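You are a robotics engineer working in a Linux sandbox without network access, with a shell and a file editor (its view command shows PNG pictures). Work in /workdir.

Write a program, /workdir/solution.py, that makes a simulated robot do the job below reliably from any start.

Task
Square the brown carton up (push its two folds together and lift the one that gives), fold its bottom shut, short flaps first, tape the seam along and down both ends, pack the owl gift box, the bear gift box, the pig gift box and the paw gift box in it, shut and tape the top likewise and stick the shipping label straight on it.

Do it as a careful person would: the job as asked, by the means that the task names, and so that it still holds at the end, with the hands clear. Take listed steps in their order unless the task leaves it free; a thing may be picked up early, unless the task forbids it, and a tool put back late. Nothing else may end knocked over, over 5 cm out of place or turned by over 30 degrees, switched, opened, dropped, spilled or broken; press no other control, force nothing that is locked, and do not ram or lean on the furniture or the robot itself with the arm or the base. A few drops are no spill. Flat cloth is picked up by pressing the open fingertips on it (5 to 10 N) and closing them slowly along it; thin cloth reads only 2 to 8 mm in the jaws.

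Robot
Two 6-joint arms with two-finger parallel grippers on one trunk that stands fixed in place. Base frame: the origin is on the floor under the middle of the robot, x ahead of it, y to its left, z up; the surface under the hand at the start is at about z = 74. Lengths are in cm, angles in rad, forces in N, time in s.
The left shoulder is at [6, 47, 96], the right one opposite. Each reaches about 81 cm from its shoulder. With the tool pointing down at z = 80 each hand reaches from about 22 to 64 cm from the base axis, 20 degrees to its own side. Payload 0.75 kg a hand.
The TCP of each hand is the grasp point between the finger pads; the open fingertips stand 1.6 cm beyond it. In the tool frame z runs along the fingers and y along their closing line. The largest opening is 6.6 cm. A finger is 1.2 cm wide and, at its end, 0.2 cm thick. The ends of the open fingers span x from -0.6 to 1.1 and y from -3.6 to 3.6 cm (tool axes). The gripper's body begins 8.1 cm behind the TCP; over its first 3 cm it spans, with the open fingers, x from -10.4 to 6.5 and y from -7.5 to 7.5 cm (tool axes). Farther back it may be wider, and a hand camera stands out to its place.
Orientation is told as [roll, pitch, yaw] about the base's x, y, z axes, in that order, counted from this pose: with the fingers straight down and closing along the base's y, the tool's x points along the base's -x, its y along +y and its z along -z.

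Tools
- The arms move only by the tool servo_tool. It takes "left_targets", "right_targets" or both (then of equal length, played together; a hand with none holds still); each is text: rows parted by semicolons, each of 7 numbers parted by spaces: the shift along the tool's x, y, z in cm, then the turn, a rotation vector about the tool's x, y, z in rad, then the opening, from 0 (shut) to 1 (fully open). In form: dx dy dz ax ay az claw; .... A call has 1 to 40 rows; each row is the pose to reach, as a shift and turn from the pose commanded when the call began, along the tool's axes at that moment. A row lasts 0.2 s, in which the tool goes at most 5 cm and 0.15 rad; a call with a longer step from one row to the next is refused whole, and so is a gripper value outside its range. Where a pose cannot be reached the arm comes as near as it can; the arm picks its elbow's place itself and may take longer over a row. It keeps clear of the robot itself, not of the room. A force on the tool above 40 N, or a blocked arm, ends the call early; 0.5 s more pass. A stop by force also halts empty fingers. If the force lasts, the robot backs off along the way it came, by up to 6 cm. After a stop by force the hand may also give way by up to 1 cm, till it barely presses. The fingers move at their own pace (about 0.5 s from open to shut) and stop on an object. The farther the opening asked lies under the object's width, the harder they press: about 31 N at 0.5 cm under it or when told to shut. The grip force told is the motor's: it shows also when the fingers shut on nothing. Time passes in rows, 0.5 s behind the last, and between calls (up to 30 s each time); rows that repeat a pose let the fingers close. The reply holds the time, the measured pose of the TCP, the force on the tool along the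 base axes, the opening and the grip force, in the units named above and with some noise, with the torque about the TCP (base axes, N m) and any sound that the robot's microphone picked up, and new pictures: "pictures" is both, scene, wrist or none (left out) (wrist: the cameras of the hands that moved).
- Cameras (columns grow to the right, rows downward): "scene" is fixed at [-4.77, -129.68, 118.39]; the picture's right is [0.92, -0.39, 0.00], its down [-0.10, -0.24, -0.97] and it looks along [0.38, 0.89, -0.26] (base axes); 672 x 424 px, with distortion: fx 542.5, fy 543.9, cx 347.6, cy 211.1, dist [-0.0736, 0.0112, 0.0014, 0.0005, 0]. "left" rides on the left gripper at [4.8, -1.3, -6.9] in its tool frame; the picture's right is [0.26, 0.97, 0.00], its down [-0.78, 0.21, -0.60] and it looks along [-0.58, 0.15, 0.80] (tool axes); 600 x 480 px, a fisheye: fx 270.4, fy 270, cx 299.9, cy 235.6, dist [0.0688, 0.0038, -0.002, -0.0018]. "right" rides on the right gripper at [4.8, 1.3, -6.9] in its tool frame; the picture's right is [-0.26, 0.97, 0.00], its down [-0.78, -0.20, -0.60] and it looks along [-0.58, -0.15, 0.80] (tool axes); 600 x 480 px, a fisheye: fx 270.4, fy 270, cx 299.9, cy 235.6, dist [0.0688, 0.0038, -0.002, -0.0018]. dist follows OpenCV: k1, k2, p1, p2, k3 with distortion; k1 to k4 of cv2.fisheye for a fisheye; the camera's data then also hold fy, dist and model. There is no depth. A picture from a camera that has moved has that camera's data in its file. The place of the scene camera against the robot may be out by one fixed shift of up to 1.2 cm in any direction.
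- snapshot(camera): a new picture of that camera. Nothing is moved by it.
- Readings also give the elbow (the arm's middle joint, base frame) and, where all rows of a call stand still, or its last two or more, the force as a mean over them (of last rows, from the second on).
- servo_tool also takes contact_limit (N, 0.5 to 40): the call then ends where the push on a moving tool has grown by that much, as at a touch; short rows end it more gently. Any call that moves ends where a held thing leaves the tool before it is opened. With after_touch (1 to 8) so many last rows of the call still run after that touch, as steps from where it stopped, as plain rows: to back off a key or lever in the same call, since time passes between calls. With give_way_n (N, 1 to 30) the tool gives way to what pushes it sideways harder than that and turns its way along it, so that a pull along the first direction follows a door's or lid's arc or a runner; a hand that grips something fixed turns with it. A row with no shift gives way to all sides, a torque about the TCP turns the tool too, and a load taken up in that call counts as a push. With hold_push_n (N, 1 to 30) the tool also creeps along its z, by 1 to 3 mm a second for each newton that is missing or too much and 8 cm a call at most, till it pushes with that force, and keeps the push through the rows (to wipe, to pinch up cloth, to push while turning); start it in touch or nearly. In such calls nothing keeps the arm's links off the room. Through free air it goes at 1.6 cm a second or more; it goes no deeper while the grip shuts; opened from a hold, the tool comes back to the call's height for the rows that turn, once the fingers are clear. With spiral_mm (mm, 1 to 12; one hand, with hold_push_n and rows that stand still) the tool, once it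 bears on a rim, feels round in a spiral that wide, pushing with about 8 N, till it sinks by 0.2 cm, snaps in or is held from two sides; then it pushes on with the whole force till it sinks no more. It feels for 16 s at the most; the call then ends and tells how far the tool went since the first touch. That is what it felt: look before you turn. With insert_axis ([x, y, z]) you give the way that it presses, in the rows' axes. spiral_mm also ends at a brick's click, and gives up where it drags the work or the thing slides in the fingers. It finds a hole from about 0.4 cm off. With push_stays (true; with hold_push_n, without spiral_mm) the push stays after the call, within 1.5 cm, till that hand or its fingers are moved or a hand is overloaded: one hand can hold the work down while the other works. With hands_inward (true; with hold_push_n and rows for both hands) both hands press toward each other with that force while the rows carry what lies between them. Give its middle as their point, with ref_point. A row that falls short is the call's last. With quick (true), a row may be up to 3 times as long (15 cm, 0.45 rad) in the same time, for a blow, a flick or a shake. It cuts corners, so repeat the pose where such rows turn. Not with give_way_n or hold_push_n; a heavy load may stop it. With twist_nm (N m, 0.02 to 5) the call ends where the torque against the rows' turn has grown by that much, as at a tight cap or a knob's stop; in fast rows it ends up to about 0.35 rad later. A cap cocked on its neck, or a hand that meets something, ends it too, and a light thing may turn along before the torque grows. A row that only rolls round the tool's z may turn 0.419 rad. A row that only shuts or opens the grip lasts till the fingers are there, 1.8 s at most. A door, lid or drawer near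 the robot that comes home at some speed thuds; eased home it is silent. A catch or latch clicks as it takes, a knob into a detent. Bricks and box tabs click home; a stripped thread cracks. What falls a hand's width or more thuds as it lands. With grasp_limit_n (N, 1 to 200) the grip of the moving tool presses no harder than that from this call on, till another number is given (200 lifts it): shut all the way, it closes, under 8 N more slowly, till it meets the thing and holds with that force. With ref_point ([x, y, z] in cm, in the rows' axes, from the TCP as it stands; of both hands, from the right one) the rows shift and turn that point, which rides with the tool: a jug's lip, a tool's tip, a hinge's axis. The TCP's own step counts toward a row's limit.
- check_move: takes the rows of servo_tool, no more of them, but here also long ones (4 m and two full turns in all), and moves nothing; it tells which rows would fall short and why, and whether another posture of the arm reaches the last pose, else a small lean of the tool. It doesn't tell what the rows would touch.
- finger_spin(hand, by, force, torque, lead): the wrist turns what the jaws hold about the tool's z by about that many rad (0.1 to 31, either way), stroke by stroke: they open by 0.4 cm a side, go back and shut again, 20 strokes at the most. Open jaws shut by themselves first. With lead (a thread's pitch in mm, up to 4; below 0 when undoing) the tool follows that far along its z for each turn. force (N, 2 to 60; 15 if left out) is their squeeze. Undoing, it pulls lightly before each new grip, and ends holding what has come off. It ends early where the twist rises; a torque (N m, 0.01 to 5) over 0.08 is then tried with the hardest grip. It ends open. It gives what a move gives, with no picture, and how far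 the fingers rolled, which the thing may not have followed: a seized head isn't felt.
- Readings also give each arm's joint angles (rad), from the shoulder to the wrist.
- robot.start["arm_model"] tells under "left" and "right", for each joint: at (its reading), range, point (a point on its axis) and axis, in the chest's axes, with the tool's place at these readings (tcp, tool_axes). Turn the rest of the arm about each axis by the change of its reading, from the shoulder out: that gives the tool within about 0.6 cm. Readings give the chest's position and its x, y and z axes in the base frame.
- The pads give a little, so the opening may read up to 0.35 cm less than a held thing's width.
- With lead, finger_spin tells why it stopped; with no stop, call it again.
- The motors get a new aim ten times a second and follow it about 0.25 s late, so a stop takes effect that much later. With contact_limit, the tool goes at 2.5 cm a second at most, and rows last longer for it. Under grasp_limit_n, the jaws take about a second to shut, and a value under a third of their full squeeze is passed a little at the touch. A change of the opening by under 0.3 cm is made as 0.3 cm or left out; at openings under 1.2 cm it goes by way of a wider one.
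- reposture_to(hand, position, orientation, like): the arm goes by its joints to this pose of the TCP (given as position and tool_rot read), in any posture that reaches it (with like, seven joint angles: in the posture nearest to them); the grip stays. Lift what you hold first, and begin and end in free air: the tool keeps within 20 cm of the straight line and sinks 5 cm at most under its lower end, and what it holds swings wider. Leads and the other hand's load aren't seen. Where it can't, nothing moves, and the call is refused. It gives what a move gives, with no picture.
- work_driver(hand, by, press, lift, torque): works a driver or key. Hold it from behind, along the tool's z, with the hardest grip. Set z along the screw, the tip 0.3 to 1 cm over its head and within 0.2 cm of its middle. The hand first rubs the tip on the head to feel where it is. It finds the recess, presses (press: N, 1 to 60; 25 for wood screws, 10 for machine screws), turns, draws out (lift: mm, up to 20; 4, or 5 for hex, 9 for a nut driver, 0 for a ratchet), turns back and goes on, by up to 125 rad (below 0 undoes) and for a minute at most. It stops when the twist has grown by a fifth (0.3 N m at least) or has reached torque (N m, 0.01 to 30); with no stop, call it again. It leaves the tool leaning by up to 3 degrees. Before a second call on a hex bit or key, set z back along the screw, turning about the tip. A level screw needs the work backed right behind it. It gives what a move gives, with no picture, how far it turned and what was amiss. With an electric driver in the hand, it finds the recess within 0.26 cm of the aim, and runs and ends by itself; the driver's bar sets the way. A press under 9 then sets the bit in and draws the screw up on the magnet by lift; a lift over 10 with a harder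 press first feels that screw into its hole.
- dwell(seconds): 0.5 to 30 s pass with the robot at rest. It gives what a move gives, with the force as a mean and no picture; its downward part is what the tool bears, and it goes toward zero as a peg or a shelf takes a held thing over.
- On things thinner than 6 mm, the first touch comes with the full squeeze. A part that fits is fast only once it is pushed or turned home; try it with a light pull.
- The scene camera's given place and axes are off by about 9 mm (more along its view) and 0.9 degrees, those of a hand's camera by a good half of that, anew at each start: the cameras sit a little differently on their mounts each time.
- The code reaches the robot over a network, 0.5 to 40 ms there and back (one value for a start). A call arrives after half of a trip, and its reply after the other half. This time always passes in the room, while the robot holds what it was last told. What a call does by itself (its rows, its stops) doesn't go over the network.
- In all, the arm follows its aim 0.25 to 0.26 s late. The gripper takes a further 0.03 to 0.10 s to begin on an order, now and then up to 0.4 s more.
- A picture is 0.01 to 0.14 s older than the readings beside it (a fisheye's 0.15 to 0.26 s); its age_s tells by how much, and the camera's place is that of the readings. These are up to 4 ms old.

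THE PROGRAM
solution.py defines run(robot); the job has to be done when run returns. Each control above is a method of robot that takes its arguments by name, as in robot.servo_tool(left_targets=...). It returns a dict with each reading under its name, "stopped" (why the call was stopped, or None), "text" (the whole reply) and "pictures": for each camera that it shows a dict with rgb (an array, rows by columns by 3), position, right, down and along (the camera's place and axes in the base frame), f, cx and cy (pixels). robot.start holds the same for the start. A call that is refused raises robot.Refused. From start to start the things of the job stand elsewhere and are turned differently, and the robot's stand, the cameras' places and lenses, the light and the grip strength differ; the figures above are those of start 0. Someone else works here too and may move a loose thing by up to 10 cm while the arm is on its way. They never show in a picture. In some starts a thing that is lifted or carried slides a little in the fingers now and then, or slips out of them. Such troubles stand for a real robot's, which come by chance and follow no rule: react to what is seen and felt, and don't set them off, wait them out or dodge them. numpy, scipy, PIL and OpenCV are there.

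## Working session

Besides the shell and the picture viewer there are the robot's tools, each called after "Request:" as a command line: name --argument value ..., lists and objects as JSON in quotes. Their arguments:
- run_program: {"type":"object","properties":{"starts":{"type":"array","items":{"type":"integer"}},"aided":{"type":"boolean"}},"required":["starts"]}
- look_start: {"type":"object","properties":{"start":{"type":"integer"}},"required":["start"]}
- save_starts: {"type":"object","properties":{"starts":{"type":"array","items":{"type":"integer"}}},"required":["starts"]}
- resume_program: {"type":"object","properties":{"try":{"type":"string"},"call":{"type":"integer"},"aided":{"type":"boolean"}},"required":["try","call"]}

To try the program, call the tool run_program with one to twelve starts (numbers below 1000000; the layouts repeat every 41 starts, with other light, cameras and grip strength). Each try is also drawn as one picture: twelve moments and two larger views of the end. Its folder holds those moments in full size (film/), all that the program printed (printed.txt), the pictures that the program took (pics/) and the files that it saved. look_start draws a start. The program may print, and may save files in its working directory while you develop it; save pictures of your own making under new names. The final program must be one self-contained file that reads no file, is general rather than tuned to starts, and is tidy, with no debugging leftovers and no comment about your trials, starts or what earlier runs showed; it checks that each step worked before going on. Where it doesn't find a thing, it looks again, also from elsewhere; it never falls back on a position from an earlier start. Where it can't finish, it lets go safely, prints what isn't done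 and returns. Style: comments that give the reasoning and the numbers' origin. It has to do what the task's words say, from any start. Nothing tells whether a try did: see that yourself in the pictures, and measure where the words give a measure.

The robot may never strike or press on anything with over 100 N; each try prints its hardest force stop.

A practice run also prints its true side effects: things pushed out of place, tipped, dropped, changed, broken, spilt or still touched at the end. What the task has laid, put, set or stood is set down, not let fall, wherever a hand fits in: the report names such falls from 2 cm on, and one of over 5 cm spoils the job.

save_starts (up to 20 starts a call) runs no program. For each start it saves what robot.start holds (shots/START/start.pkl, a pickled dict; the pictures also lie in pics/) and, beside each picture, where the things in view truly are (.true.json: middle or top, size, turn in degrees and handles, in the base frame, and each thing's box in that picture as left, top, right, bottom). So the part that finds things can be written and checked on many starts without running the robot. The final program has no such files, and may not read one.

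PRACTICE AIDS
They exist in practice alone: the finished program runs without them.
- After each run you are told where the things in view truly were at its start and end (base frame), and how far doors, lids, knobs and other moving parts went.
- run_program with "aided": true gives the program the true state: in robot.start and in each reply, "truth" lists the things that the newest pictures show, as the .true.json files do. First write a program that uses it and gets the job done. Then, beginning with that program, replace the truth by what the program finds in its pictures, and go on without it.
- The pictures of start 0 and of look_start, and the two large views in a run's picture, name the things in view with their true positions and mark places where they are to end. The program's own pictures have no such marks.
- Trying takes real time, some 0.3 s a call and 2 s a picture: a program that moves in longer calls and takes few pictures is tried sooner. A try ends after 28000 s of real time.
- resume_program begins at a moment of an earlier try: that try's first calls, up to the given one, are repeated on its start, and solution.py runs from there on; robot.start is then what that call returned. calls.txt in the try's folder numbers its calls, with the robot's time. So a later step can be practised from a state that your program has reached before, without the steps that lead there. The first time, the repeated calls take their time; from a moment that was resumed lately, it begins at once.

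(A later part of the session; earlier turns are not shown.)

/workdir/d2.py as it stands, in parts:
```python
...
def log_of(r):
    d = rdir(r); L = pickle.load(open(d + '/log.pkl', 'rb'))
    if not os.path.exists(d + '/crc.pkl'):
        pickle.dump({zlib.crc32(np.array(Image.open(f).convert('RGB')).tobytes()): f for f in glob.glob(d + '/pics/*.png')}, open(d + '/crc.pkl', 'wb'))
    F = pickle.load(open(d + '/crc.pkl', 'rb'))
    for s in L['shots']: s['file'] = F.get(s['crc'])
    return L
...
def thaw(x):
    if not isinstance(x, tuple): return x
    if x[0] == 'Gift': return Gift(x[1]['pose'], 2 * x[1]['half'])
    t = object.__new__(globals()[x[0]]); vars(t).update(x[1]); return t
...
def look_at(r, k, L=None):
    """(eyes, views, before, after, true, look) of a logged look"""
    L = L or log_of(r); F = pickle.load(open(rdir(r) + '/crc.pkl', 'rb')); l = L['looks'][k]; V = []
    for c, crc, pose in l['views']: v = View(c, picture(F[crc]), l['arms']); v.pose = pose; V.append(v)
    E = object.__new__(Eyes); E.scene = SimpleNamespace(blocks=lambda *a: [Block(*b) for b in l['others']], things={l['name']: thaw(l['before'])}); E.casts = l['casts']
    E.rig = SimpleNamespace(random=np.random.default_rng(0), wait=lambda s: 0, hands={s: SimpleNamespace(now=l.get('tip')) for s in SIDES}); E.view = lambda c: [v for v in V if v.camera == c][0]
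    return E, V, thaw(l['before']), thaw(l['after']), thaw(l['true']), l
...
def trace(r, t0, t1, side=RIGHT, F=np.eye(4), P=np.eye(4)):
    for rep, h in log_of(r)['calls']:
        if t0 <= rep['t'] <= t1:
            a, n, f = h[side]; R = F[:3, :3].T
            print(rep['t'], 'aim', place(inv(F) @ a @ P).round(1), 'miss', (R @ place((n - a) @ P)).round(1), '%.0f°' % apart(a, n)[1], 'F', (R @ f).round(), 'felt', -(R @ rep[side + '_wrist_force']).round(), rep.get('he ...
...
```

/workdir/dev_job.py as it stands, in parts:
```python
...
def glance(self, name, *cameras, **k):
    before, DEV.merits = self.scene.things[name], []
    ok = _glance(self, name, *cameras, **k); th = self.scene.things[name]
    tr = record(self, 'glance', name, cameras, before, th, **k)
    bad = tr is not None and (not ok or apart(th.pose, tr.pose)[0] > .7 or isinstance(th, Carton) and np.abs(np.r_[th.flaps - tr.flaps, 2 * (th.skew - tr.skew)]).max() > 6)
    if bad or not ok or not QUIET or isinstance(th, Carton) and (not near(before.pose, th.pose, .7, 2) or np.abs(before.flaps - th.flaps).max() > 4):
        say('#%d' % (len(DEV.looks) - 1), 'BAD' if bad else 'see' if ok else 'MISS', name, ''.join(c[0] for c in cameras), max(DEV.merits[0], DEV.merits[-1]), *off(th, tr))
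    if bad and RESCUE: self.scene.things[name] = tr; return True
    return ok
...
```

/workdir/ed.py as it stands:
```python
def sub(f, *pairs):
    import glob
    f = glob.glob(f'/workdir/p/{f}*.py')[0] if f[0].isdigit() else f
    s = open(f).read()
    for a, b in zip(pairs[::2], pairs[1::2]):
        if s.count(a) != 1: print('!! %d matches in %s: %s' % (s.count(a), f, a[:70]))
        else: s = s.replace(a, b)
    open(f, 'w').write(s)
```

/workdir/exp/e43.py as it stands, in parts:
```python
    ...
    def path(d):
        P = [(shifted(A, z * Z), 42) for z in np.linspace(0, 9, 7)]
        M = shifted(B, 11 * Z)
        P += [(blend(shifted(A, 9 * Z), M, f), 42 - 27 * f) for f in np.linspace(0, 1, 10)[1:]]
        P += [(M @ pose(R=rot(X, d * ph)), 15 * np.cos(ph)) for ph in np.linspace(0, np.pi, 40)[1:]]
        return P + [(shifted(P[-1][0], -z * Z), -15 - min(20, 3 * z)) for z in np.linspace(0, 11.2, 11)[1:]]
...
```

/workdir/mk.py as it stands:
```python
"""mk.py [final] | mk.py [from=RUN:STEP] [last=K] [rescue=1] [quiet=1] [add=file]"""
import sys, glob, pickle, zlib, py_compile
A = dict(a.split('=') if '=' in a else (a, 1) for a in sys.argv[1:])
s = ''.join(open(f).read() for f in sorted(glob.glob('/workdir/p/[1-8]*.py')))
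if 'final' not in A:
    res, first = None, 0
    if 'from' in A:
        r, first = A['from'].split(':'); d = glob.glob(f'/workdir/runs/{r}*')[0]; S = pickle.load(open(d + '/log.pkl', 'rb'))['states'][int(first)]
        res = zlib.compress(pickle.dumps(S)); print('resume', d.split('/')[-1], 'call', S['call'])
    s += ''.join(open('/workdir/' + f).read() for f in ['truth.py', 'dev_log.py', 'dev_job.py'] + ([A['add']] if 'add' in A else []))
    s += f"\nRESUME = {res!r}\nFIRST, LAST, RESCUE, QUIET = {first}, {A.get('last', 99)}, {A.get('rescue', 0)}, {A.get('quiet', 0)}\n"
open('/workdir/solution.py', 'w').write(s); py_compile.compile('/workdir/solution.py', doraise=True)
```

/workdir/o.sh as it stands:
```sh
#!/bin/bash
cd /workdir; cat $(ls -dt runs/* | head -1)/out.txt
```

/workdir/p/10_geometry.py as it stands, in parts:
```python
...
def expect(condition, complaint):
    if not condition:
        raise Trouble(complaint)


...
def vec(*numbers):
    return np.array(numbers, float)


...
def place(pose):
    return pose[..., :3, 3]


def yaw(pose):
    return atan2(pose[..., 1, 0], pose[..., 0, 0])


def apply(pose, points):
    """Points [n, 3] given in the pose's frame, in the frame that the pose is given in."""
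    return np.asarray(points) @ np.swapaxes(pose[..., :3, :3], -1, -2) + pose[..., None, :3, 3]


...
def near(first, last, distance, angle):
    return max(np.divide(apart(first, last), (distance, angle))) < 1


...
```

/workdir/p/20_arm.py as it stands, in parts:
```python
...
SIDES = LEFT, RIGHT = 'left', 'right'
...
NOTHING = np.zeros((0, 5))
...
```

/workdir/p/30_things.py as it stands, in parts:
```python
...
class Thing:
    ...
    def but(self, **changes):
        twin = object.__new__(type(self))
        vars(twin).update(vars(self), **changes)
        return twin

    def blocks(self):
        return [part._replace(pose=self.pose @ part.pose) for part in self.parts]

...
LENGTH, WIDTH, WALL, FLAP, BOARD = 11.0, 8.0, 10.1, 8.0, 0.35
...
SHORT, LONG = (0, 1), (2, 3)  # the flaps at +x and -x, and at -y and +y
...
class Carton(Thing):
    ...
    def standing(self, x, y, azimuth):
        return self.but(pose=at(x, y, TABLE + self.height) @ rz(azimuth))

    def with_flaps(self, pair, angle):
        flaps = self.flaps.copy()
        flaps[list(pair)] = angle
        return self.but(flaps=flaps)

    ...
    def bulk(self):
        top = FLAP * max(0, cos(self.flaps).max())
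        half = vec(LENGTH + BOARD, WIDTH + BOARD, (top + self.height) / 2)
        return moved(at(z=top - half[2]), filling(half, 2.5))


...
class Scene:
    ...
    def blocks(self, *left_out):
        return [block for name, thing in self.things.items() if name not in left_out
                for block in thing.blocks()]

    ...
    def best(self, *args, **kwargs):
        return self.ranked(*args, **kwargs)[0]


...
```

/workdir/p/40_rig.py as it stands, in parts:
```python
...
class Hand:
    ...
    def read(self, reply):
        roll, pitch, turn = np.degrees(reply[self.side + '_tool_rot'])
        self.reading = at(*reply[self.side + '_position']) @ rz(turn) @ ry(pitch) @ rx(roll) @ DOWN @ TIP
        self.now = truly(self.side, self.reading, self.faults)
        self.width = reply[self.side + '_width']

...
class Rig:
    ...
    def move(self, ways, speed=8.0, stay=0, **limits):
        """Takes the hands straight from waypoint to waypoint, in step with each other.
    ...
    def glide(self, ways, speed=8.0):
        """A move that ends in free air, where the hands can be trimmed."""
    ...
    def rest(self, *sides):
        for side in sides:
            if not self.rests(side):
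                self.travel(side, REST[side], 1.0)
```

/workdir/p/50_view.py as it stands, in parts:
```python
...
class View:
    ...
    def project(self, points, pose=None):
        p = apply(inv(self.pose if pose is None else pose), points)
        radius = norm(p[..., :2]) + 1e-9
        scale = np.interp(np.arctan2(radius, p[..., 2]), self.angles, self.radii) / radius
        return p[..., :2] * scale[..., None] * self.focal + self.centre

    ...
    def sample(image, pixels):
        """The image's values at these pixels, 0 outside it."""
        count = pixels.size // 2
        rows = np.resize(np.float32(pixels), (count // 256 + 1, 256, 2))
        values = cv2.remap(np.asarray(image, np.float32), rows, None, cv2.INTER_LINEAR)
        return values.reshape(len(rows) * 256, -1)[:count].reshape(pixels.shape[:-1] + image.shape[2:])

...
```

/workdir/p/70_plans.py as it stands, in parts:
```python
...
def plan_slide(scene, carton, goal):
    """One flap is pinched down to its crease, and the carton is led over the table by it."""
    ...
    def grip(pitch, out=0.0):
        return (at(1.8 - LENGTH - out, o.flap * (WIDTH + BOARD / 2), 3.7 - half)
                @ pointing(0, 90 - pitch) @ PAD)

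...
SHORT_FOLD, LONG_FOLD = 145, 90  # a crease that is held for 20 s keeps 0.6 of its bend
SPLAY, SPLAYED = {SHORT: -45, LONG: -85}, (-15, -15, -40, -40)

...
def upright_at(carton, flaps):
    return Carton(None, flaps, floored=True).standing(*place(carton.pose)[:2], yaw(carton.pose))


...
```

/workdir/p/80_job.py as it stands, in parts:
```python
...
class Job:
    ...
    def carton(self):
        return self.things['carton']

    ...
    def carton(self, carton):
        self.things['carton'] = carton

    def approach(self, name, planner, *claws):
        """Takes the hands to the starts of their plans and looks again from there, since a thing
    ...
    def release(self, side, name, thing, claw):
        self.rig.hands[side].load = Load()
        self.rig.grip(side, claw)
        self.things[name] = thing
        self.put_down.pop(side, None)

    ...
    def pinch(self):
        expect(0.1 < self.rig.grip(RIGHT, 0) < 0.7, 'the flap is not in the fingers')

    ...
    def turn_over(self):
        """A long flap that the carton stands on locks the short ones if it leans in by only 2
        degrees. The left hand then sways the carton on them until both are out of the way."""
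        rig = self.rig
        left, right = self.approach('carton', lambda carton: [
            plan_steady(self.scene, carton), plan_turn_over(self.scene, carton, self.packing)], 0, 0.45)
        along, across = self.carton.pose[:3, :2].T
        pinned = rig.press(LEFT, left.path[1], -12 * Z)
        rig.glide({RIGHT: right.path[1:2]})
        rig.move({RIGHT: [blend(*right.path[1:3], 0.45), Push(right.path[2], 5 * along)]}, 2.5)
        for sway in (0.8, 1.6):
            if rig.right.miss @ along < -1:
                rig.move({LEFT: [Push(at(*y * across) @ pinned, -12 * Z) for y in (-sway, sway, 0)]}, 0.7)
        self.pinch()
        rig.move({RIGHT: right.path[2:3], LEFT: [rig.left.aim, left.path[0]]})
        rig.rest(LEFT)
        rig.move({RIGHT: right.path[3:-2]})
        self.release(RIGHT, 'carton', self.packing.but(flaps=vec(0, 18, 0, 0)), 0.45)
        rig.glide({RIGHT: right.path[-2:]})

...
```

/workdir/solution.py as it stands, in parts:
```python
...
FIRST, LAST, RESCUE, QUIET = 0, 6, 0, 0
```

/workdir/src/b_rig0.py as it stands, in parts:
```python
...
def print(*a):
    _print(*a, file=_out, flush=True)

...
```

View /workdir/tmp/a.png

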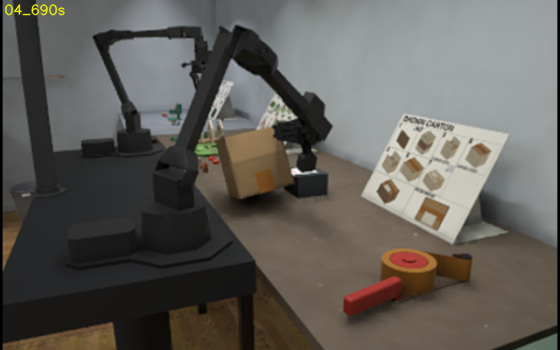

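```bash
cd /workdir && cat > tmp/e.py <<'E'
from ed import sub
sub('70','def plan_slide(scene, carton, goal):','def plan_slide(scene, carton, goal, side=RIGHT, beside=NOTHING):',
"return scene.best(RIGHT, paths, 0.6, scene.blocks('carton') + [edge], o, cost)","return scene.best(side, paths, 0.6, scene.blocks('carton') + [edge], o, cost, beside=beside)",
"        yield plan_slide(scene, carton, upright_at(taping, SPLAYED))\n","        yield plan_slide(scene, carton.with_flaps(range(4), 0), carton, LEFT)\n        yield plan_slide(scene, carton, upright_at(taping, SPLAYED))\n")
sub('80',"self.rig.rest(*(side for side in SIDES if side not in sides))","self.rig.rest(*(side for side in SIDES if side not in (*sides, *self.put_down)))",
"""    def pinch(self):
        expect(0.1 < self.rig.grip(RIGHT, 0) < 0.7, 'the flap is not in the fingers')
""","""    def pinch(self, side=RIGHT):
        expect(0.1 < self.rig.grip(side, 0) < 0.7, 'the flap is not in the fingers')
""",
"""    def lead_to(self, goal):
        rig = self.rig
""","""    def slide(self, side, goal, meanwhile=lambda: None):
        rig = self.rig
        plan, = self.approach('carton', lambda carton: plan_slide(
            self.scene, carton, goal, side, rig.right.bulk() if side == LEFT else NOTHING), 0.6)
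        rig.move({side: plan.path[1:2]}, 6)
        self.pinch(side)
        meanwhile()
        rig.move({side: plan.path[2:-1]}, 6)
        self.release(side, 'carton', self.carton.standing(*place(goal.pose)[:2], yaw(goal.pose)), 0.6)
        rig.glide({side: plan.path[-1:]})

    def lead_to(self, goal):
""",
"""            plan, = self.approach('carton', lambda carton: plan_slide(self.scene, carton, goal), 0.6)
            rig.move({RIGHT: plan.path[1:2]}, 6)
            self.pinch()
            rig.move({RIGHT: plan.path[2:-1]}, 6)
            self.release(RIGHT, 'carton', goal, 0.6)
            rig.glide({RIGHT: plan.path[-1:]})
""","""            self.slide(RIGHT, goal)
""",
"""        rig.glide({RIGHT: right.path[-2:]})
""","""        # The inner finger is wedged between two flaps by now, and would take the carton along.
        self.put_down[RIGHT] = partial(rig.glide, {RIGHT: right.path[-2:]})
        self.slide(LEFT, self.packing, lambda: self.put_down.pop(RIGHT)())
""")
E
PYTHONPATH=. python3 tmp/e.py && python3 mk.py from=071:8 last=13
```

```text
resume 071_start0 call 300
```

Request:
resume_program --try "071_start0" --call 300 --aided true

```text
start 0: the program ran to its end; ended at 915 s after 142 calls; force stops 0; side effects: ct fence tipped; ct fence was pushed out of place; picture: runs/074_start0/film.png
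truly, at the start (base frame, cm): owl gift box middle [43.1, 8.4, 76.1], turned -102.0 degrees; brown carton inside top [37.0, -23.0, 82.3], turned -90.0 degrees; bear gift box middle [34.1, 15.7, 75.6], turned -117.0 degrees; pig gift box middle [29.8, 4.2, 75.7], turned 160.0 degrees; paw gift box middle [34.9, -8.5, 75.4], turned 88.0 degrees; shipping label middle [53.5, 1.5, 81.5], turned -90.0 degrees; brown carton back wall middle [41.5, -39.0, 75.1], turned to 178.0 degrees (shut 90.0, open 0.0); brown carton right wall middle [41.5, -42.0, 74.5], turned to 2.0 degrees (shut 90.0, open 0.0); brown carton back bottom flap middle [32.4, -39.0, 75.1], turned to 0.0 degrees (shut 90.0, open 0.0); brown carton back top flap middle [50.6, -39.0, 75.1], turned to 0.0 degrees (shut 90.0, open 0.0); brown carton right bottom flap middle [32.8, -42.0, 74.5], turned to -0.0 degrees (shut 90.0, open 0.0); brown carton right top flap middle [50.2, -42.0, 74.5], turned to -0.0 degrees (shut 90.0, open 0.0); brown carton front bottom flap middle [32.4, -23.0, 74.2], turned to 0.0 degrees (shut 90.0, open 0.0); brown carton left wall middle [41.5, -20.0, 74.8], turned to 2.0 degrees (shut 90.0, open 0.0); brown carton front top flap middle [50.6, -23.0, 74.2], turned to 0.0 degrees (shut 90.0, open 0.0); brown carton left bottom flap middle [32.8, -20.0, 74.8], turned to 0.0 degrees (shut 90.0, open 0.0)
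truly, at the end (base frame, cm): brown carton middle [25.7, 3.2, 79.2], turned 94.0 degrees; owl gift box middle [37.2, 4.2, 76.5], turned 4.0 degrees; bear gift box middle [41.9, 32.1, 75.6], turned -120.0 degrees; pig gift box middle [28.7, 3.6, 76.1], turned -86.0 degrees; paw gift box middle [48.5, 42.1, 76.1], turned 130.0 degrees; shipping label middle [53.5, 1.5, 81.5], turned -90.0 degrees; picket fence middle [45.1, 40.5, 74.6], turned -102.0 degrees; picket fence middle [39.5, 42.5, 75.9], turned -90.0 degrees; cottage roof middle [51.0, 55.5, 78.3], turned -90.0 degrees; brown carton right top flap middle [33.0, 16.9, 87.5], turned to -28.0 degrees (shut 90.0, open 0.0); brown carton right wall middle [33.1, 15.0, 79.2], turned to 89.2 degrees (shut 90.0, open 0.0); brown carton left top flap middle [34.7, -9.4, 87.4], turned to -29.9 degrees (shut 90.0, open 0.0); brown carton right bottom flap middle [33.4, 10.9, 74.6], turned to 90.0 degrees (shut 90.0, open 0.0); brown carton back top flap middle [45.3, 4.7, 86.6], turned to -55.2 degrees (shut 90.0, open 0.0); brown carton back wall middle [42.0, 4.5, 79.2], turned to 90.8 degrees (shut 90.0, open 0.0); brown carton back bottom flap middle [37.9, 4.2, 74.2], turned to 90.3 degrees (shut 90.0, open 0.0)
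truly, parts that move: brown carton back wall turns from 90 (shut) to 0 (open) degrees: 178 at the start, 90.7 to 178 on the way, 90.8 at the end; brown carton right wall turns from 90 (shut) to 0 (open) degrees: 2 at the start, 2 to 89.3 on the way, 89.2 at the end; brown carton back bottom flap turns from 90 (shut) to 0 (open) degrees: 0 at the start, 0 to 90.5 on the way, 90.3 at the end; brown carton back top flap turns from 90 (shut) to 0 (open) degrees: 0 at the start, -93.9 to 2.6 on the way, -55.2 at the end; brown carton right bottom flap turns from 90 (shut) to 0 (open) degrees: -0 at the start, -0 to 94.2 on the way, 90 at the end; brown carton right top flap turns from 90 (shut) to 0 (open) degrees: -0 at the start, -50.8 to -0 on the way, -28 at the end; brown carton front bottom flap turns from 90 (shut) to 0 (open) degrees: 0 at the start, 0 to 90.5 on the way, 90.3 at the end; brown carton left wall turns from 90 (shut) to 0 (open) degrees: 2 at the start, 2 to 89.3 on the way, 89.2 at the end
```

```bash
cd /workdir && ./o.sh
```

```text
  644 == 8 turn it over call 300
  654 #0 see carton lrs 0.94 err [-0.1 -0.3  0.1  0.1] [ 1 -5 -4 -1 -1] true [ 35.8 -10.2  92.1 141.9] [-1 94 94 90 90]
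  659   press left [0.  0.  0.2]
  680   width 0.24 miss [-0.  -0.4 -0.2]
  706 #1 BAD carton ls 0.91 err [-0.1 -0.2  0.1  0. ] [ 0 -1 15 -1  1] true [33.4  5.6 84.2 93.3] [ 1  0  3 -2  1]
  710 #2 BAD carton ls 0.94 err [-0.1 -0.3  0.   0.3] [ 0 -2 15 -1  0] true [33.4  5.6 84.2 93.3] [ 1  0  3 -2  1]
  714   width 0.24 miss [-0.2  0.  -0.1]
  722 == 9 open its top call 333
  729 #3 see carton ls 0.87 err [-0.3 -0.2  0.1  0.3] [ 0 -1  1  0  1] true [34.2  4.  84.2 95.4] [ 1 -1  0 -1  1]
  741 #4 see carton lrs 0.87 err [-0.2 -0.1  0.   0.4] [-1 -1  0  1  1] true [34.2  4.  84.2 95.4] [ 1 -1  0 -1  1]
  759    held [34.1  3.7 84.2 93. ] [  1  -1   0 -94 -91]
  773 #5 BAD carton ls 0.93 err [-0.2 -0.2  0.   1. ] [ 0  4 -1  0  8] true [34.   3.7 84.2 93. ] [  1  -1   0 -55 -54]
  782 #6 BAD carton lrs 0.97 err [-0.1 -0.1 -0.   0. ] [0 0 1 4 9] true [34.1  3.8 84.2 93.6] [  1  -1   0 -55 -54]
  798    held [33.6  3.8 84.2 93.3] [  1 -51 -54 -55 -53]
  810 #7 see carton ls 1.01 err [-0.1 -0.2  0.   0.3] [ 0 -2  1  3 -3] true [33.6  3.8 84.2 93.3] [  1 -28 -30 -55 -53]
  810 == 10 pack the owl gift box call 368
  812 #8 see carton ls 0.99 err [-0.1 -0.2 -0.   0.3] [-1 -2  1  4 -3] true [33.6  3.8 84.2 93.3] [  1 -28 -30 -55 -53]
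  820 #9 see owl ls 0.80 err [-0.2 -0.2  0.  -0.2]
  824 #10 see owl l 1.11 err [-0.2 -0.3  0.  -0.3]
  830   width 5.35 miss [ 0.1 -0.2  0.1]
  838 #11 grip owl 1.06 [-0.1  0.1 -0.1  0.1  0.2  0.1]
  839 #12 see carton sl 0.81 err [-0.2 -0.3  0.1  0.3] [1 1 0 3 0] true [33.6  3.8 84.2 93.3] [  1 -28 -30 -55 -53]
  843 #13 grip owl 1.05 [-0.   0.  -0.  -0.1  0.3  0.1]
  844 #14 see carton sl 0.81 err [-0.1 -0.3  0.   0. ] [ 1 -1  0  5  2] true [33.6  3.8 84.2 93.3] [  1 -28 -30 -55 -53]
  858 #15 see owl l 1.05 err [-0.3 -0.3  0.1 -0.2]
  858 == 11 pack the pig gift box call 399
  860 #16 BAD carton ls 1.01 err [-0.1 -0.2 -0.   0.2] [ 0 -3 -1  7  2] true [33.8  3.8 84.2 93.8] [  1 -28 -30 -55 -53]
  866 #17 see pig ls 0.94 err [ 0.1 -0.1  0.   0.2]
  868 #18 see pig l 1.06 err [ 0.1 -0.1  0.   0.1]
  874   width 5.11 miss [0.3 0.  0. ]
  887 #19 grip pig 0.73 [-0.1 -0.1 -0.2  0.3 -0.8 -0.9]
  888 #20 see carton sl 0.90 err [-0.5 -0.   0.   0.5] [ 0 -2 -2  1  1] true [33.8  3.8 84.2 93.8] [  1 -28 -30 -55 -53]
  890 #21 grip pig 0.90 [ 0.  -0.1 -0.  -0.1  0.6 -0.1]
  892 #22 see carton sl 0.93 err [-0.3 -0.   0.   0.3] [0 3 0 1 2] true [33.8  3.8 84.2 93.8] [  1 -28 -30 -55 -53]
  904 #23 see pig l 0.82 err [-0.1  0.2  0.1 -1.1]
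  904 == 12 pack the paw gift box call 431
  907 #24 see carton ls 0.99 err [-0.3 -0.2 -0.   0.4] [ 0 -3 -3  2  6] true [33.8  3.8 84.2 93.8] [  1 -28 -30 -55 -53]
  912 #25 BAD paw ls 0.80 err [-0.4 -0.4 -0.7  4.9]
  915 #26 BAD paw l 0.69 err [-0.4 -0.4 -0.7  4.9]
  915 TROUBLE the paw box is not under the hand < pack:2113 take_gift:1862
  915 real 281 s, 92 calls, 51 pictures
```

```bash
cd /workdir && cat > tmp/e.py <<'E'
from ed import sub
sub('70','{SHORT: -45, LONG: -85}, (-15, -15, -40, -40)','{SHORT: -35, LONG: -72}, (-20, -20, -45, -45)')
sub('80',"self.packing.but(flaps=vec(0, 18, 0, 0))","self.packing.with_flaps(range(4), 0)")
s=open('dev_job.py').read()
s=s.replace("2 * (th.skew - tr.skew)]).max() > 6)","3 * (th.skew - tr.skew)]).max() > 11)").replace("if bad or not ok or not QUIET or isinstance(th, Carton) and (not near(before.pose, th.pose, .7, 2) or np.abs(before.flaps - th.flaps).max() > 4):","if bad or not ok or not QUIET or isinstance(th, Carton) and (not near(before.pose, th.pose, 1.5, 4) or np.abs(before.flaps - th.flaps).max() > 8):")
open('dev_job.py','w').write(s)
E
PYTHONPATH=. python3 tmp/e.py && python3 mk.py quiet=1
```

```text
(no output)
```

Request:
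run_program --starts '[0]' --aided true

```text
start 0: the program ran to its end; ended at 359 s after 189 calls; force stops 0; side effects: none; picture: runs/075_start0/film.png
truly, at the start (base frame, cm): owl gift box middle [43.1, 8.4, 76.1], turned -102.0 degrees; brown carton inside top [37.0, -23.0, 82.3], turned -90.0 degrees; bear gift box middle [34.1, 15.7, 75.6], turned -117.0 degrees; pig gift box middle [29.8, 4.2, 75.7], turned 160.0 degrees; paw gift box middle [34.9, -8.5, 75.4], turned 88.0 degrees; shipping label middle [53.5, 1.5, 81.5], turned -90.0 degrees; brown carton back wall middle [41.5, -39.0, 75.1], turned to 178.0 degrees (shut 90.0, open 0.0); brown carton right wall middle [41.5, -42.0, 74.5], turned to 2.0 degrees (shut 90.0, open 0.0); brown carton back bottom flap middle [32.4, -39.0, 75.1], turned to 0.0 degrees (shut 90.0, open 0.0); brown carton back top flap middle [50.6, -39.0, 75.1], turned to 0.0 degrees (shut 90.0, open 0.0); brown carton right bottom flap middle [32.8, -42.0, 74.5], turned to -0.0 degrees (shut 90.0, open 0.0); brown carton right top flap middle [50.2, -42.0, 74.5], turned to -0.0 degrees (shut 90.0, open 0.0); brown carton front bottom flap middle [32.4, -23.0, 74.2], turned to 0.0 degrees (shut 90.0, open 0.0); brown carton left wall middle [41.5, -20.0, 74.8], turned to 2.0 degrees (shut 90.0, open 0.0); brown carton front top flap middle [50.6, -23.0, 74.2], turned to 0.0 degrees (shut 90.0, open 0.0); brown carton left bottom flap middle [32.8, -20.0, 74.8], turned to 0.0 degrees (shut 90.0, open 0.0)
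truly, at the end (base frame, cm): brown carton middle [35.6, -25.9, 74.2], turned -91.0 degrees; owl gift box middle [54.2, 22.1, 76.1], turned -101.0 degrees; brown carton inside top [31.1, -25.8, 82.3], turned -91.0 degrees; bear gift box middle [48.1, 32.0, 75.6], turned -160.0 degrees; pig gift box middle [40.3, 29.9, 75.7], turned 120.0 degrees; paw gift box middle [58.2, 36.5, 75.4], turned 90.0 degrees; shipping label middle [53.5, 1.5, 81.5], turned -90.0 degrees; little owl middle [31.5, 41.0, 75.9], turned -90.0 degrees; picket fence middle [39.5, 42.5, 75.9], turned -90.0 degrees; picket fence middle [47.0, 41.0, 75.9], turned -90.0 degrees; cottage roof middle [51.0, 55.5, 78.3], turned -90.0 degrees; brown carton back bottom flap middle [26.1, -41.6, 75.1], turned to 0.0 degrees (shut 90.0, open 0.0); brown carton right bottom flap middle [26.4, -44.6, 74.5], turned to -0.0 degrees (shut 90.0, open 0.0); brown carton front bottom flap middle [26.4, -25.6, 74.2], turned to 0.0 degrees (shut 90.0, open 0.0); brown carton left bottom flap middle [26.9, -22.6, 74.8], turned to 0.0 degrees (shut 90.0, open 0.0); brown carton back wall middle [35.2, -41.8, 75.1], turned to 178.0 degrees (shut 90.0, open 0.0)
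truly, parts that move: brown carton back wall turns from 90 (shut) to 0 (open) degrees: 178 at the start, 178 to 178 on the way, 178 at the end; brown carton right wall turns from 90 (shut) to 0 (open) degrees: 2 at the start, 2 to 2 on the way, 2 at the end; brown carton back bottom flap turns from 90 (shut) to 0 (open) degrees: 0 at the start, 0 to 0 on the way, 0 at the end; brown carton back top flap turns from 90 (shut) to 0 (open) degrees: 0 at the start, 0 to 0 on the way, 0 at the end; brown carton right bottom flap turns from 90 (shut) to 0 (open) degrees: -0 at the start, -0 to -0 on the way, -0 at the end; brown carton right top flap turns from 90 (shut) to 0 (open) degrees: -0 at the start, -0 to -0 on the way, -0 at the end; brown carton front bottom flap turns from 90 (shut) to 0 (open) degrees: 0 at the start, 0 to 0 on the way, 0 at the end; brown carton left wall turns from 90 (shut) to 0 (open) degrees: 2 at the start, 2 to 2 on the way, 2 at the end
```

```bash
cd /workdir && ./o.sh
```

```text
    0 == 0 find the things call 0
  113 faults [-1.2 -0.5  0.1  3.5  1.1 -3.1  0.2  0.1 -0.1] [ 0.2 -0.   0.4  0.3 -1.3  0.  -0.1 -0.3  0. ]
  113 carton [ 0.1 -0.1  0.   0.2] gun [ 0.6  0.1 -0.   1.4] feeder [-0.1  0.  -0.   0. ] owl [-0.1 -0.  -0.   0.2] bear [-0.2 -0.1  0.  -0.2] pig [-0.1 -0.1  0.   0.4] paw [-0.1 -0.  -0.  -0. ]
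  113 == 1 lay the work out call 72
  113 == 2 make room call 72
  214 #8 grip paw 0.83 [-0.4  0.1  0.3  0.  -1.5 -0. ]
  248 == 3 square the carton up call 136
  278 #15 BAD carton lrs 1.10 err [ 0.8  0.   0.1 -1.6]
  282   touch_table 0.08
  286   touch_table -0.13
  342 #16 BAD carton rs 0.50 err [ 1.1  8.8  7.8 -0.5] [88  0  0  0  0] true [ 30.3 -33.7  74.6 -91.1] [-88   0   0   0   0]
  347 #17 BAD carton rs 0.59 err [ 1.1  8.7  8.  -0.5] [88  0  0  0  0] true [ 30.3 -33.6  74.4 -91.1] [-88   0   0   0   0]
  354 #18 BAD carton rs 0.44 err [ 1.   9.   7.6 -0.5] [88  0  0  0  0] true [ 30.3 -33.9  74.8 -91.1] [-88   0   0   0   0]
  359 #19 MISS carton rs 0.42 (no truth) at [ 31.4 -24.9  82.4 -91.6]
  359 TROUBLE the carton is not found < square_up:1942
  359 real 314 s, 133 calls, 59 pictures
```

```bash
cd /workdir && export OMP_NUM_THREADS=1 OPENBLAS_NUM_THREADS=1 && cat > tmp/t.py <<'E'
exec(open('/workdir/d2.py').read())
for r in (75,):
    L=log_of(r); l=L['looks'][15]; F=thaw(l['after']).pose; print(place(F),yaw(F), place(thaw(l['true']).pose))
    trace(r,278,310,RIGHT,F); print(); trace(r,278,303,LEFT,F)
for d in sorted(glob.glob('runs/06*/out.txt')):
    if 'touch_table' in open(d).read(): print(d, [l for l in open(d).read().split('\n') if 'touch_table' in l])
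E
python3 tmp/t.py
```

```text
[ 36.39 -26.06  74.05] -1.6132070354512877 [ 35.6 -26.1  74. ]
278.4 aim [ -0. -29.   8.] miss [ 0.2  0.1 -0. ] 1° F [0. 0. 0.] felt [-0.  0. -1.] 
280.7 aim [ -0. -29.   8.] miss [ 0.2  0.1 -0. ] 1° F [0. 0. 0.] felt [-1. -1. -2.] 
282.4 aim [ -0. -29.   8.] miss [ 0.2  0.1 -0. ] 1° F [0. 0. 0.] felt [-1.  1. -0.] 
284.3 aim [  0.  -29.2   1.5] miss [0.1 0.1 0.2] 0° F [0. 0. 0.] felt [ 0. -1. -1.] 
286.2 aim [ -0.  -29.2  -2.5] miss [ 0.3 -0.2  2.4] 1° F [0. 0. 0.] felt [ 0.  1. -5.] 
288.5 aim [ -0.  -28.5   0.8] miss [-0.1  0.1 -0.1] 1° F [0. 0. 0.] felt [ 1. -1. -2.] 
291.1 aim [ -0.  -27.    0.8] miss [ 0.2 -0.2  0.1] 1° F [0. 0. 0.] felt [-2.  2.  1.] 
293.6 aim [ -0.  -27.    0.8] miss [-0.5  3.3  0.8] 6° F [-0. 14. -0.] felt [-1.  0. -0.] 
297.2 aim [ -0.  -24.9   8.2] miss [-0.9  2.6  0.1] 5° F [-0. 11. -3.] felt [-2.  2.  2.] 
301.7 aim [ -0.  -13.8  16. ] miss [-1.3  1.4 -0.7] 3° F [ -0.   8. -12.] felt [-3. -1.  0.] 
306.2 aim [ -0.  -13.8  16. ] miss [-1.3  1.4 -0.7] 3° F [ -0.   8. -12.] felt [-2.  1.  1.] 

278.4 aim [-0.7 13.4  8. ] miss [-0.   0.1 -0.7] 1° F [0. 0. 0.] felt [ 2. -2. -1.] 
280.7 aim [ 0.  13.2  1.5] miss [ 0.3  0.1 -0.2] 0° F [0. 0. 0.] felt [ 3. -4. -1.] 
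282.4 aim [-0.  13.2 -2.5] miss [0.3 0.1 2.6] 0° F [0. 0. 0.] felt [ 2. -2. -5.] 
284.3 aim [ 0.3 13.3  0.1] miss [-0.  0.  0.] 0° F [0. 0. 0.] felt [ 0. -0. -5.] 
286.2 aim [ 0.3 13.3  0.1] miss [-0.  0.  0.] 0° F [0. 0. 0.] felt [ 2. -1. -4.] 
288.5 aim [ 0.3 13.3  0.1] miss [-0.  0.  0.] 0° F [0. 0. 0.] felt [ 1. -3. -4.] 
291.1 aim [ 0.  11.3  0.1] miss [-0.1  0.1 -0. ] 1° F [-0.  0. -8.] felt [  2.  -3. -10.] 
293.6 aim [ 0.  11.3  0.1] miss [-0.1 -0.1 -0. ] 0° F [ 0. -7. -8.] felt [  1.  -8. -10.] 
297.2 aim [ 0.  11.3  0.1] miss [-0.1 -0.1 -0. ] 0° F [ 0. -5. -8.] felt [ -2.  -4. -11.] 
301.7 aim [ 0.  11.3  0.1] miss [-0.1 -0.1 -0. ] 0° F [ 0. -4. -8.] felt [ -2.  -3. -13.] 
runs/066_start0/out.txt ['  252   touch_table 0.13', '  256   touch_table -0.10']
```

```bash
cd /workdir && export OMP_NUM_THREADS=1 OPENBLAS_NUM_THREADS=1 && cat p/50_view.py && sed -n 1,40p p/10_geometry.py && cat dry.py dry_more.py && cat > tmp/t.py <<'E'
exec(open('/workdir/d2.py').read())
for k,end in ((7,-1),(8,1)):
    E,V,b,a,t,l=look_at(71,k); v=V[0]
    line=np.r_[[(end*(LENGTH+BOARD),0,z) for z in (-7,-6,-5,-4,-3,-2,-1)],[(end*x,0,.2) for x in range(10,-3,-3)]]
    P=line[:,None]+vec(-5.5,-1,1,5.5)[:,None]*Y
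    c=v.sample(v.colour,v.project(apply(a.pose,P.reshape(-1,3)))).reshape(-1,4,3); cl=v.sample(v.clear,v.project(apply(a.pose,P.reshape(-1,3)))).reshape(-1,4)
    print((c[:,1:3].mean(1)-c[:,[0,3]].mean(1)).T, cl.min(1))
E
python3 tmp/t.py
```

```text
# ==== Seeing ======================================================================================

class View:
    """One picture and its camera, whose frame has x to the right, y down and z ahead."""

    def __init__(self, camera, picture, arms=NOTHING):
        self.camera, self.rgb = camera, np.asarray(picture['rgb'])
        u, _, vt = np.linalg.svd(np.column_stack([picture[k] for k in ('right', 'down', 'along')]))
        self.pose = at(*picture['position'])
        self.pose[:3, :3] = u @ vt
        self.focal = vec(picture['f'], picture.get('fy', picture['f']))
        self.centre = vec(picture['cx'], picture['cy'])
        # Either kind of lens as a table: a ray's angle from the axis, and its radius in the picture.
        k = vec(*picture.get('dist', [0] * 5))
        if picture.get('model') == 'fisheye':
            self.angles = np.linspace(0, 1.5, 300)
            self.radii = self.angles * np.polyval([*k[::-1], 1], self.angles ** 2)
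        else:
            self.angles = np.linspace(0, 0.95, 300)
            self.radii = np.tan(self.angles) * np.polyval([k[1], k[0], 1], np.tan(self.angles) ** 2)
        # Red and blue against green, and brightness. In logarithms, shade changes only the last.
        r, g, b = np.moveaxis(np.log(cv2.GaussianBlur(np.float32(self.rgb), (0, 0), 0.8) + 8), -1, 0)
        self.colour = np.dstack([r - g, b - g, (r + g + b) / 3])
        self.clear = ~self.hidden_by(arms)
        # The colour's change from pixel to pixel, scaled so that 1 stands well out of the grain.
        slopes = np.array(np.gradient(self.colour * np.float32((1.5, 1.5, 1)), axis=(1, 0)))
        self.slopes = slopes / max(1.5 * np.median(norm(slopes)[:, self.clear]), 0.012)

    def project(self, points, pose=None):
        p = apply(inv(self.pose if pose is None else pose), points)
        radius = norm(p[..., :2]) + 1e-9
        scale = np.interp(np.arctan2(radius, p[..., 2]), self.angles, self.radii) / radius
        return p[..., :2] * scale[..., None] * self.focal + self.centre

    def rays(self, pixels):
        """Unit vectors through pixels, in the camera's frame."""
        flat = (pixels - self.centre) / self.focal
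        radius = norm(flat)[..., None] + 1e-9
        angle = np.interp(radius, self.radii, self.angles)
        return np.concatenate([flat / radius * np.sin(angle), np.cos(angle)], -1)

    @staticmethod
    def sample(image, pixels):
        """The image's values at these pixels, 0 outside it."""
        count = pixels.size // 2
        rows = np.resize(np.float32(pixels), (count // 256 + 1, 256, 2))
        values = cv2.remap(np.asarray(image, np.float32), rows, None, cv2.INTER_LINEAR)
        return values.reshape(len(rows) * 256, -1)[:count].reshape(pixels.shape[:-1] + image.shape[2:])

    def covered_by(self, bulk):
        """The pixels that these balls cover."""
        rows, columns = self.rgb.shape[:2]
        rays = self.rays(np.dstack(np.meshgrid(np.arange(2, columns, 4), np.arange(2, rows, 4))))
        centres = apply(inv(self.pose), bulk[:, :3])
        limits = np.sqrt(np.maximum(norm(centres) ** 2 - bulk[:, 3] ** 2, 0))
        return cv2.resize(np.uint8((rays @ centres.T > limits).any(-1)), (columns, rows)) > 0

    def hidden_by(self, arms):
        """The dark grey pixels where the arms should be, and those beyond the lens's rim."""
        rows, columns = self.rgb.shape[:2]
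        distance = norm(arms[:, :3] - place(self.pose))
        arms = balls(arms[:, :3], arms[:, 3] + 0.5 + 0.05 * distance)[distance > arms[:, 3] + 2]
        dark = self.colour[..., 2] < np.percentile(self.colour[..., 2], 70) - 0.55
        dark &= norm(self.colour[..., :2]) < 0.3
        rim = self.rays(np.dstack(np.meshgrid(range(columns), range(rows))))[..., 2] < cos(60)
        return ndimage.binary_dilation(self.covered_by(arms) & dark | rim, iterations=5, border_value=1)


def robust_fit(terms, values, guess, scale):
    """Least squares that go on from a guess and leave out the values far from it."""
    for _ in range(8):
        misses = ((values - guess) / scale).reshape(len(values), -1)
        weights = np.maximum(1 - norm(misses) ** 2, 1e-3)
        factors = np.linalg.lstsq((terms.T * weights).T, (values.T * weights).T, rcond=1e-3)[0]
        guess = terms @ factors
    return factors


def map_table(scene, views):
    """Finds the table's near edge and where foreign things stand on it.

    A cell is taken if many of the views show another colour than the table's at it or next to it;
    that also finds thin upright things. Lamps of different colours tint the table unevenly, so its
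    colour is fitted as a smooth field, to the ground amid the job's things.
    """
    cells = np.dstack([*np.meshgrid(MAP_X, MAP_Y, indexing='ij'), np.full(scene.bare.shape, TABLE)])
    x, y = (cells[..., 0] - 45) / 30, cells[..., 1] / 50
    terms = np.dstack([np.ones_like(x), x, y, x * y / 3, x * x / 3, y * y / 3])
    known = np.vstack([moved(b.pose, filling(b.half + 1, 1.6)) for b in scene.blocks()])
    marks = np.array([place(b.pose) for b in scene.blocks()])
    amid = cv2.fillConvexPoly(np.zeros(x.shape, np.uint8), cv2.convexHull(
        np.int32(2 * (marks[:, [1, 0]] - (MAP_Y[0], MAP_X[0])))), 1) > 0
    near = ndimage.distance_transform_edt(~amid) < 20
    bare, behind, other = (np.zeros(x.shape, bool) for _ in range(3))
    votes, voters = np.zeros((2, *x.shape))
    for view in views:
        pixels = view.project(cells)
        colour = view.sample(cv2.medianBlur(view.colour, 3), pixels)
        clear = view.sample(view.clear, pixels) > 0.99
        covered = view.sample(view.covered_by(known), pixels) > 0
        if view.camera in SIDES:  # a hand's tilt is too uncertain for flat angles
            clear &= norm(cells - place(view.pose)) < 1.7 * (view.pose[2, 3] - TABLE)
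        ground = near & clear & ~covered
        if ground.sum() > 1000:
            scale = vec(0.09, 0.13, 0.6)
            off = colour - terms @ robust_fit(terms[ground], colour[ground],
                                              np.median(colour[ground], 0), scale)
            alike = (norm(off / scale) < 1) & (off[..., 2] < 0.35)
            bare |= clear & ~covered & ndimage.binary_opening(alike, iterations=2)
            other |= clear & ~covered & ~alike
            behind |= clear & covered
            steep = clear & ~covered & (view.camera in SIDES)
            votes += steep & (ndimage.uniform_filter(np.float32(steep & ~alike), 7) > 0.1)
            voters += steep
    patches = ndimage.label(bare | behind | amid)[0]
    bare &= np.isin(patches, patches[amid])
    first = bare.argmax(0)
    rims = [j for j, i in enumerate(first) if other[max(i - 4, 0):i, j].any() and MAP_X[i] < 40]
    expect(len(rims) > 30, 'the near edge of the table is not seen')
    edge = MAP_X[first[rims]]
    scene.edge = robust_fit(np.vander(MAP_Y[rims], 2), edge, np.percentile(edge, 35), 5.0)
    free = bare | behind | amid | (scene.inside_edge(cells) < 3)
    free = ~ndimage.binary_opening(~free, iterations=2, border_value=1)
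    ours = np.min([gap_to_block(balls(cells[:, :, None], 4), block) for block in scene.blocks()], 0) < 0
    free &= (votes <= 0.3 * voters) | ours | amid | (scene.inside_edge(cells) < 4)
    scene.bare = (ndimage.distance_transform_edt(free) - ndimage.distance_transform_edt(~free)) / 2


"""Makes up a flat carton, packs four gift boxes in it, tapes it shut and labels it.

The parts of this file, in order: geometry, the arms' kinematics and bulk, the things and the
room that they leave, driving the arms, seeing, planning each step, and the job itself.

Lengths are in cm, angles in degrees, forces in N. A pose is a 4 x 4 matrix, or an array of
them: planning lays out every way of doing a step as an array [option, waypoint] and rates them
all at once. A hand's pose is that of the point between the ends of its fingers.
"""
import itertools
from collections import namedtuple
from functools import lru_cache, partial
from types import SimpleNamespace

import cv2
import numpy as np
from scipy import ndimage
from scipy.linalg import block_diag
from scipy.spatial.transform import Rotation


class Trouble(Exception):
    """A step can't be done as things stand, or didn't work."""


def expect(condition, complaint):
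    if not condition:
        raise Trouble(complaint)


# ==== Geometry ====================================================================================

X, Y, Z = np.eye(3)
inv = np.linalg.inv


def norm(vectors):
    return np.sqrt(np.einsum('...i,...i', vectors, vectors))


"""dry.py START: the job on an ideal robot with ideal eyes"""
exec(open('/workdir/d2.py').read())
import traceback
def one(n):
    S, sc = start_scene(n); sc.things['gun'] = Gun(at(42, -52, 76.9) @ rz(8)) if n in (21, 24, 33) else sc.things['gun']; out = []
    class Fake:
        Refused = KeyError; start = S; t = 0
        T = {s: Hand(s, S).now @ inv(TIP) for s in SIDES}; c = dict.fromkeys(SIDES, 1.)
        def reply(s, stopped=None):
            r = dict(stopped=stopped)
            for a in SIDES: r.update({a + '_position': place(s.T[a]), a + '_tool_rot': Rotation.from_matrix((s.T[a] @ DOWN)[:3, :3]).as_euler('xyz'), a + '_width': s.c[a] * 6.6})
            f = sys._getframe()
            while f:
                w = {'take_gift': 5.1, 'pinch': .25, 'take_gun': 2, 'take_label': .04}.get(f.f_code.co_name); f = f.f_back
                if w: s.w = w
            for a in SIDES: r[a + '_width'] = r[a + '_width'] or getattr(s, 'w', 0)
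            return r
        def dwell(s, seconds): s.t += seconds; return s.reply()
        def servo_tool(s, **kw):
            for a in SIDES:
                if a + '_targets' not in kw: continue
                rows = np.array([r.split() for r in kw[a + '_targets'].split(';')], float); T0 = s.T[a]
                for r in rows:
                    T = T0 @ from_steps(np.r_[r[:3], np.degrees(r[3:6])]); assert near(T, s.T[a], 5, 8.59), apart(T, s.T[a])
                    dq = np.abs(posture(a, T @ TIP)[0] - posture(a, s.T[a] @ TIP)[0])
                    if dq.max() > 22: out.append(f'jump {a} q{dq.argmax() + 1} {dq.max():.0f}')
                    s.T[a], s.c[a] = T, r[6]
                    if 'contact_limit' in kw and (T @ TIP)[2, 3] < TABLE: return s.reply('as much as was asked')
            s.t += .2 * len(rows) + .5; return s.reply()
    robot = Fake(); job = Job(robot)
    def survey(): job.things.update(sc.things); job.scene.edge, job.scene.bare = sc.edge, sc.bare
    job.eyes.survey = survey; job.eyes.glance = lambda *a, **k: True; job.eyes.grip_on = lambda side, name, thing, grip, *c, **k: grip
    exec(open('/workdir/dry_more.py').read(), globals(), locals())
    ap = job.approach
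    def approach(*a, **k):
        ps = ap(*a, **k); out.extend(tell(p, 0) for p in ps if p.room < LIM and 'finger-0x16x18' not in tell(p, 0)); return ps
    job.approach = approach; t = time.time()
    for k, (title, step) in enumerate(job.steps()):
        try: step()
        except Trouble as e: out.append(f'TROUBLE {k} {e} < ' + ' '.join(f.name for f in traceback.extract_tb(e.__traceback__)[1:-1])); break
        except Exception: out.append(traceback.format_exc()[-500:]); break
    return f'{n} {job.packer} {robot.t:.0f}s cpu {time.time() - t:.0f}: ' + ', '.join(dict.fromkeys(out))
LIM = float(sys.argv[2]) if len(sys.argv) > 2 else 0
for o in pmap(one, eval(sys.argv[1])): print(o)
def _press(side, pose, force, within=2, rig=job.rig):
    rig.move({side: [Push(pose, force)]}); return pose
job.rig.press = _press
[[-0.11  0.01  0.22  0.21  0.21  0.21  0.22  0.21  0.2   0.2   0.21  0.21]
 [ 0.18 -0.03 -0.45 -0.45 -0.47 -0.48 -0.52 -0.56 -0.58 -0.6  -0.61 -0.61]
 [-0.11 -0.03 -0.23 -0.21 -0.21 -0.21 -0.26 -0.29 -0.3  -0.3  -0.3  -0.31]] [0. 0. 1. 1. 1. 1. 1. 1. 1. 1. 1. 1.]
[[-0.02  0.07  0.2   0.23  0.21  0.21  0.24  0.18  0.18  0.19  0.19  0.18]
 [-0.04 -0.18 -0.56 -0.58 -0.59 -0.57 -0.62 -0.42 -0.47 -0.49 -0.49 -0.49]
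 [ 0.02 -0.06 -0.21 -0.27 -0.24 -0.27 -0.33 -0.22 -0.24 -0.24 -0.25 -0.25]] [1. 1. 1. 1. 1. 1. 1. 1. 1. 1. 1. 1.]
```

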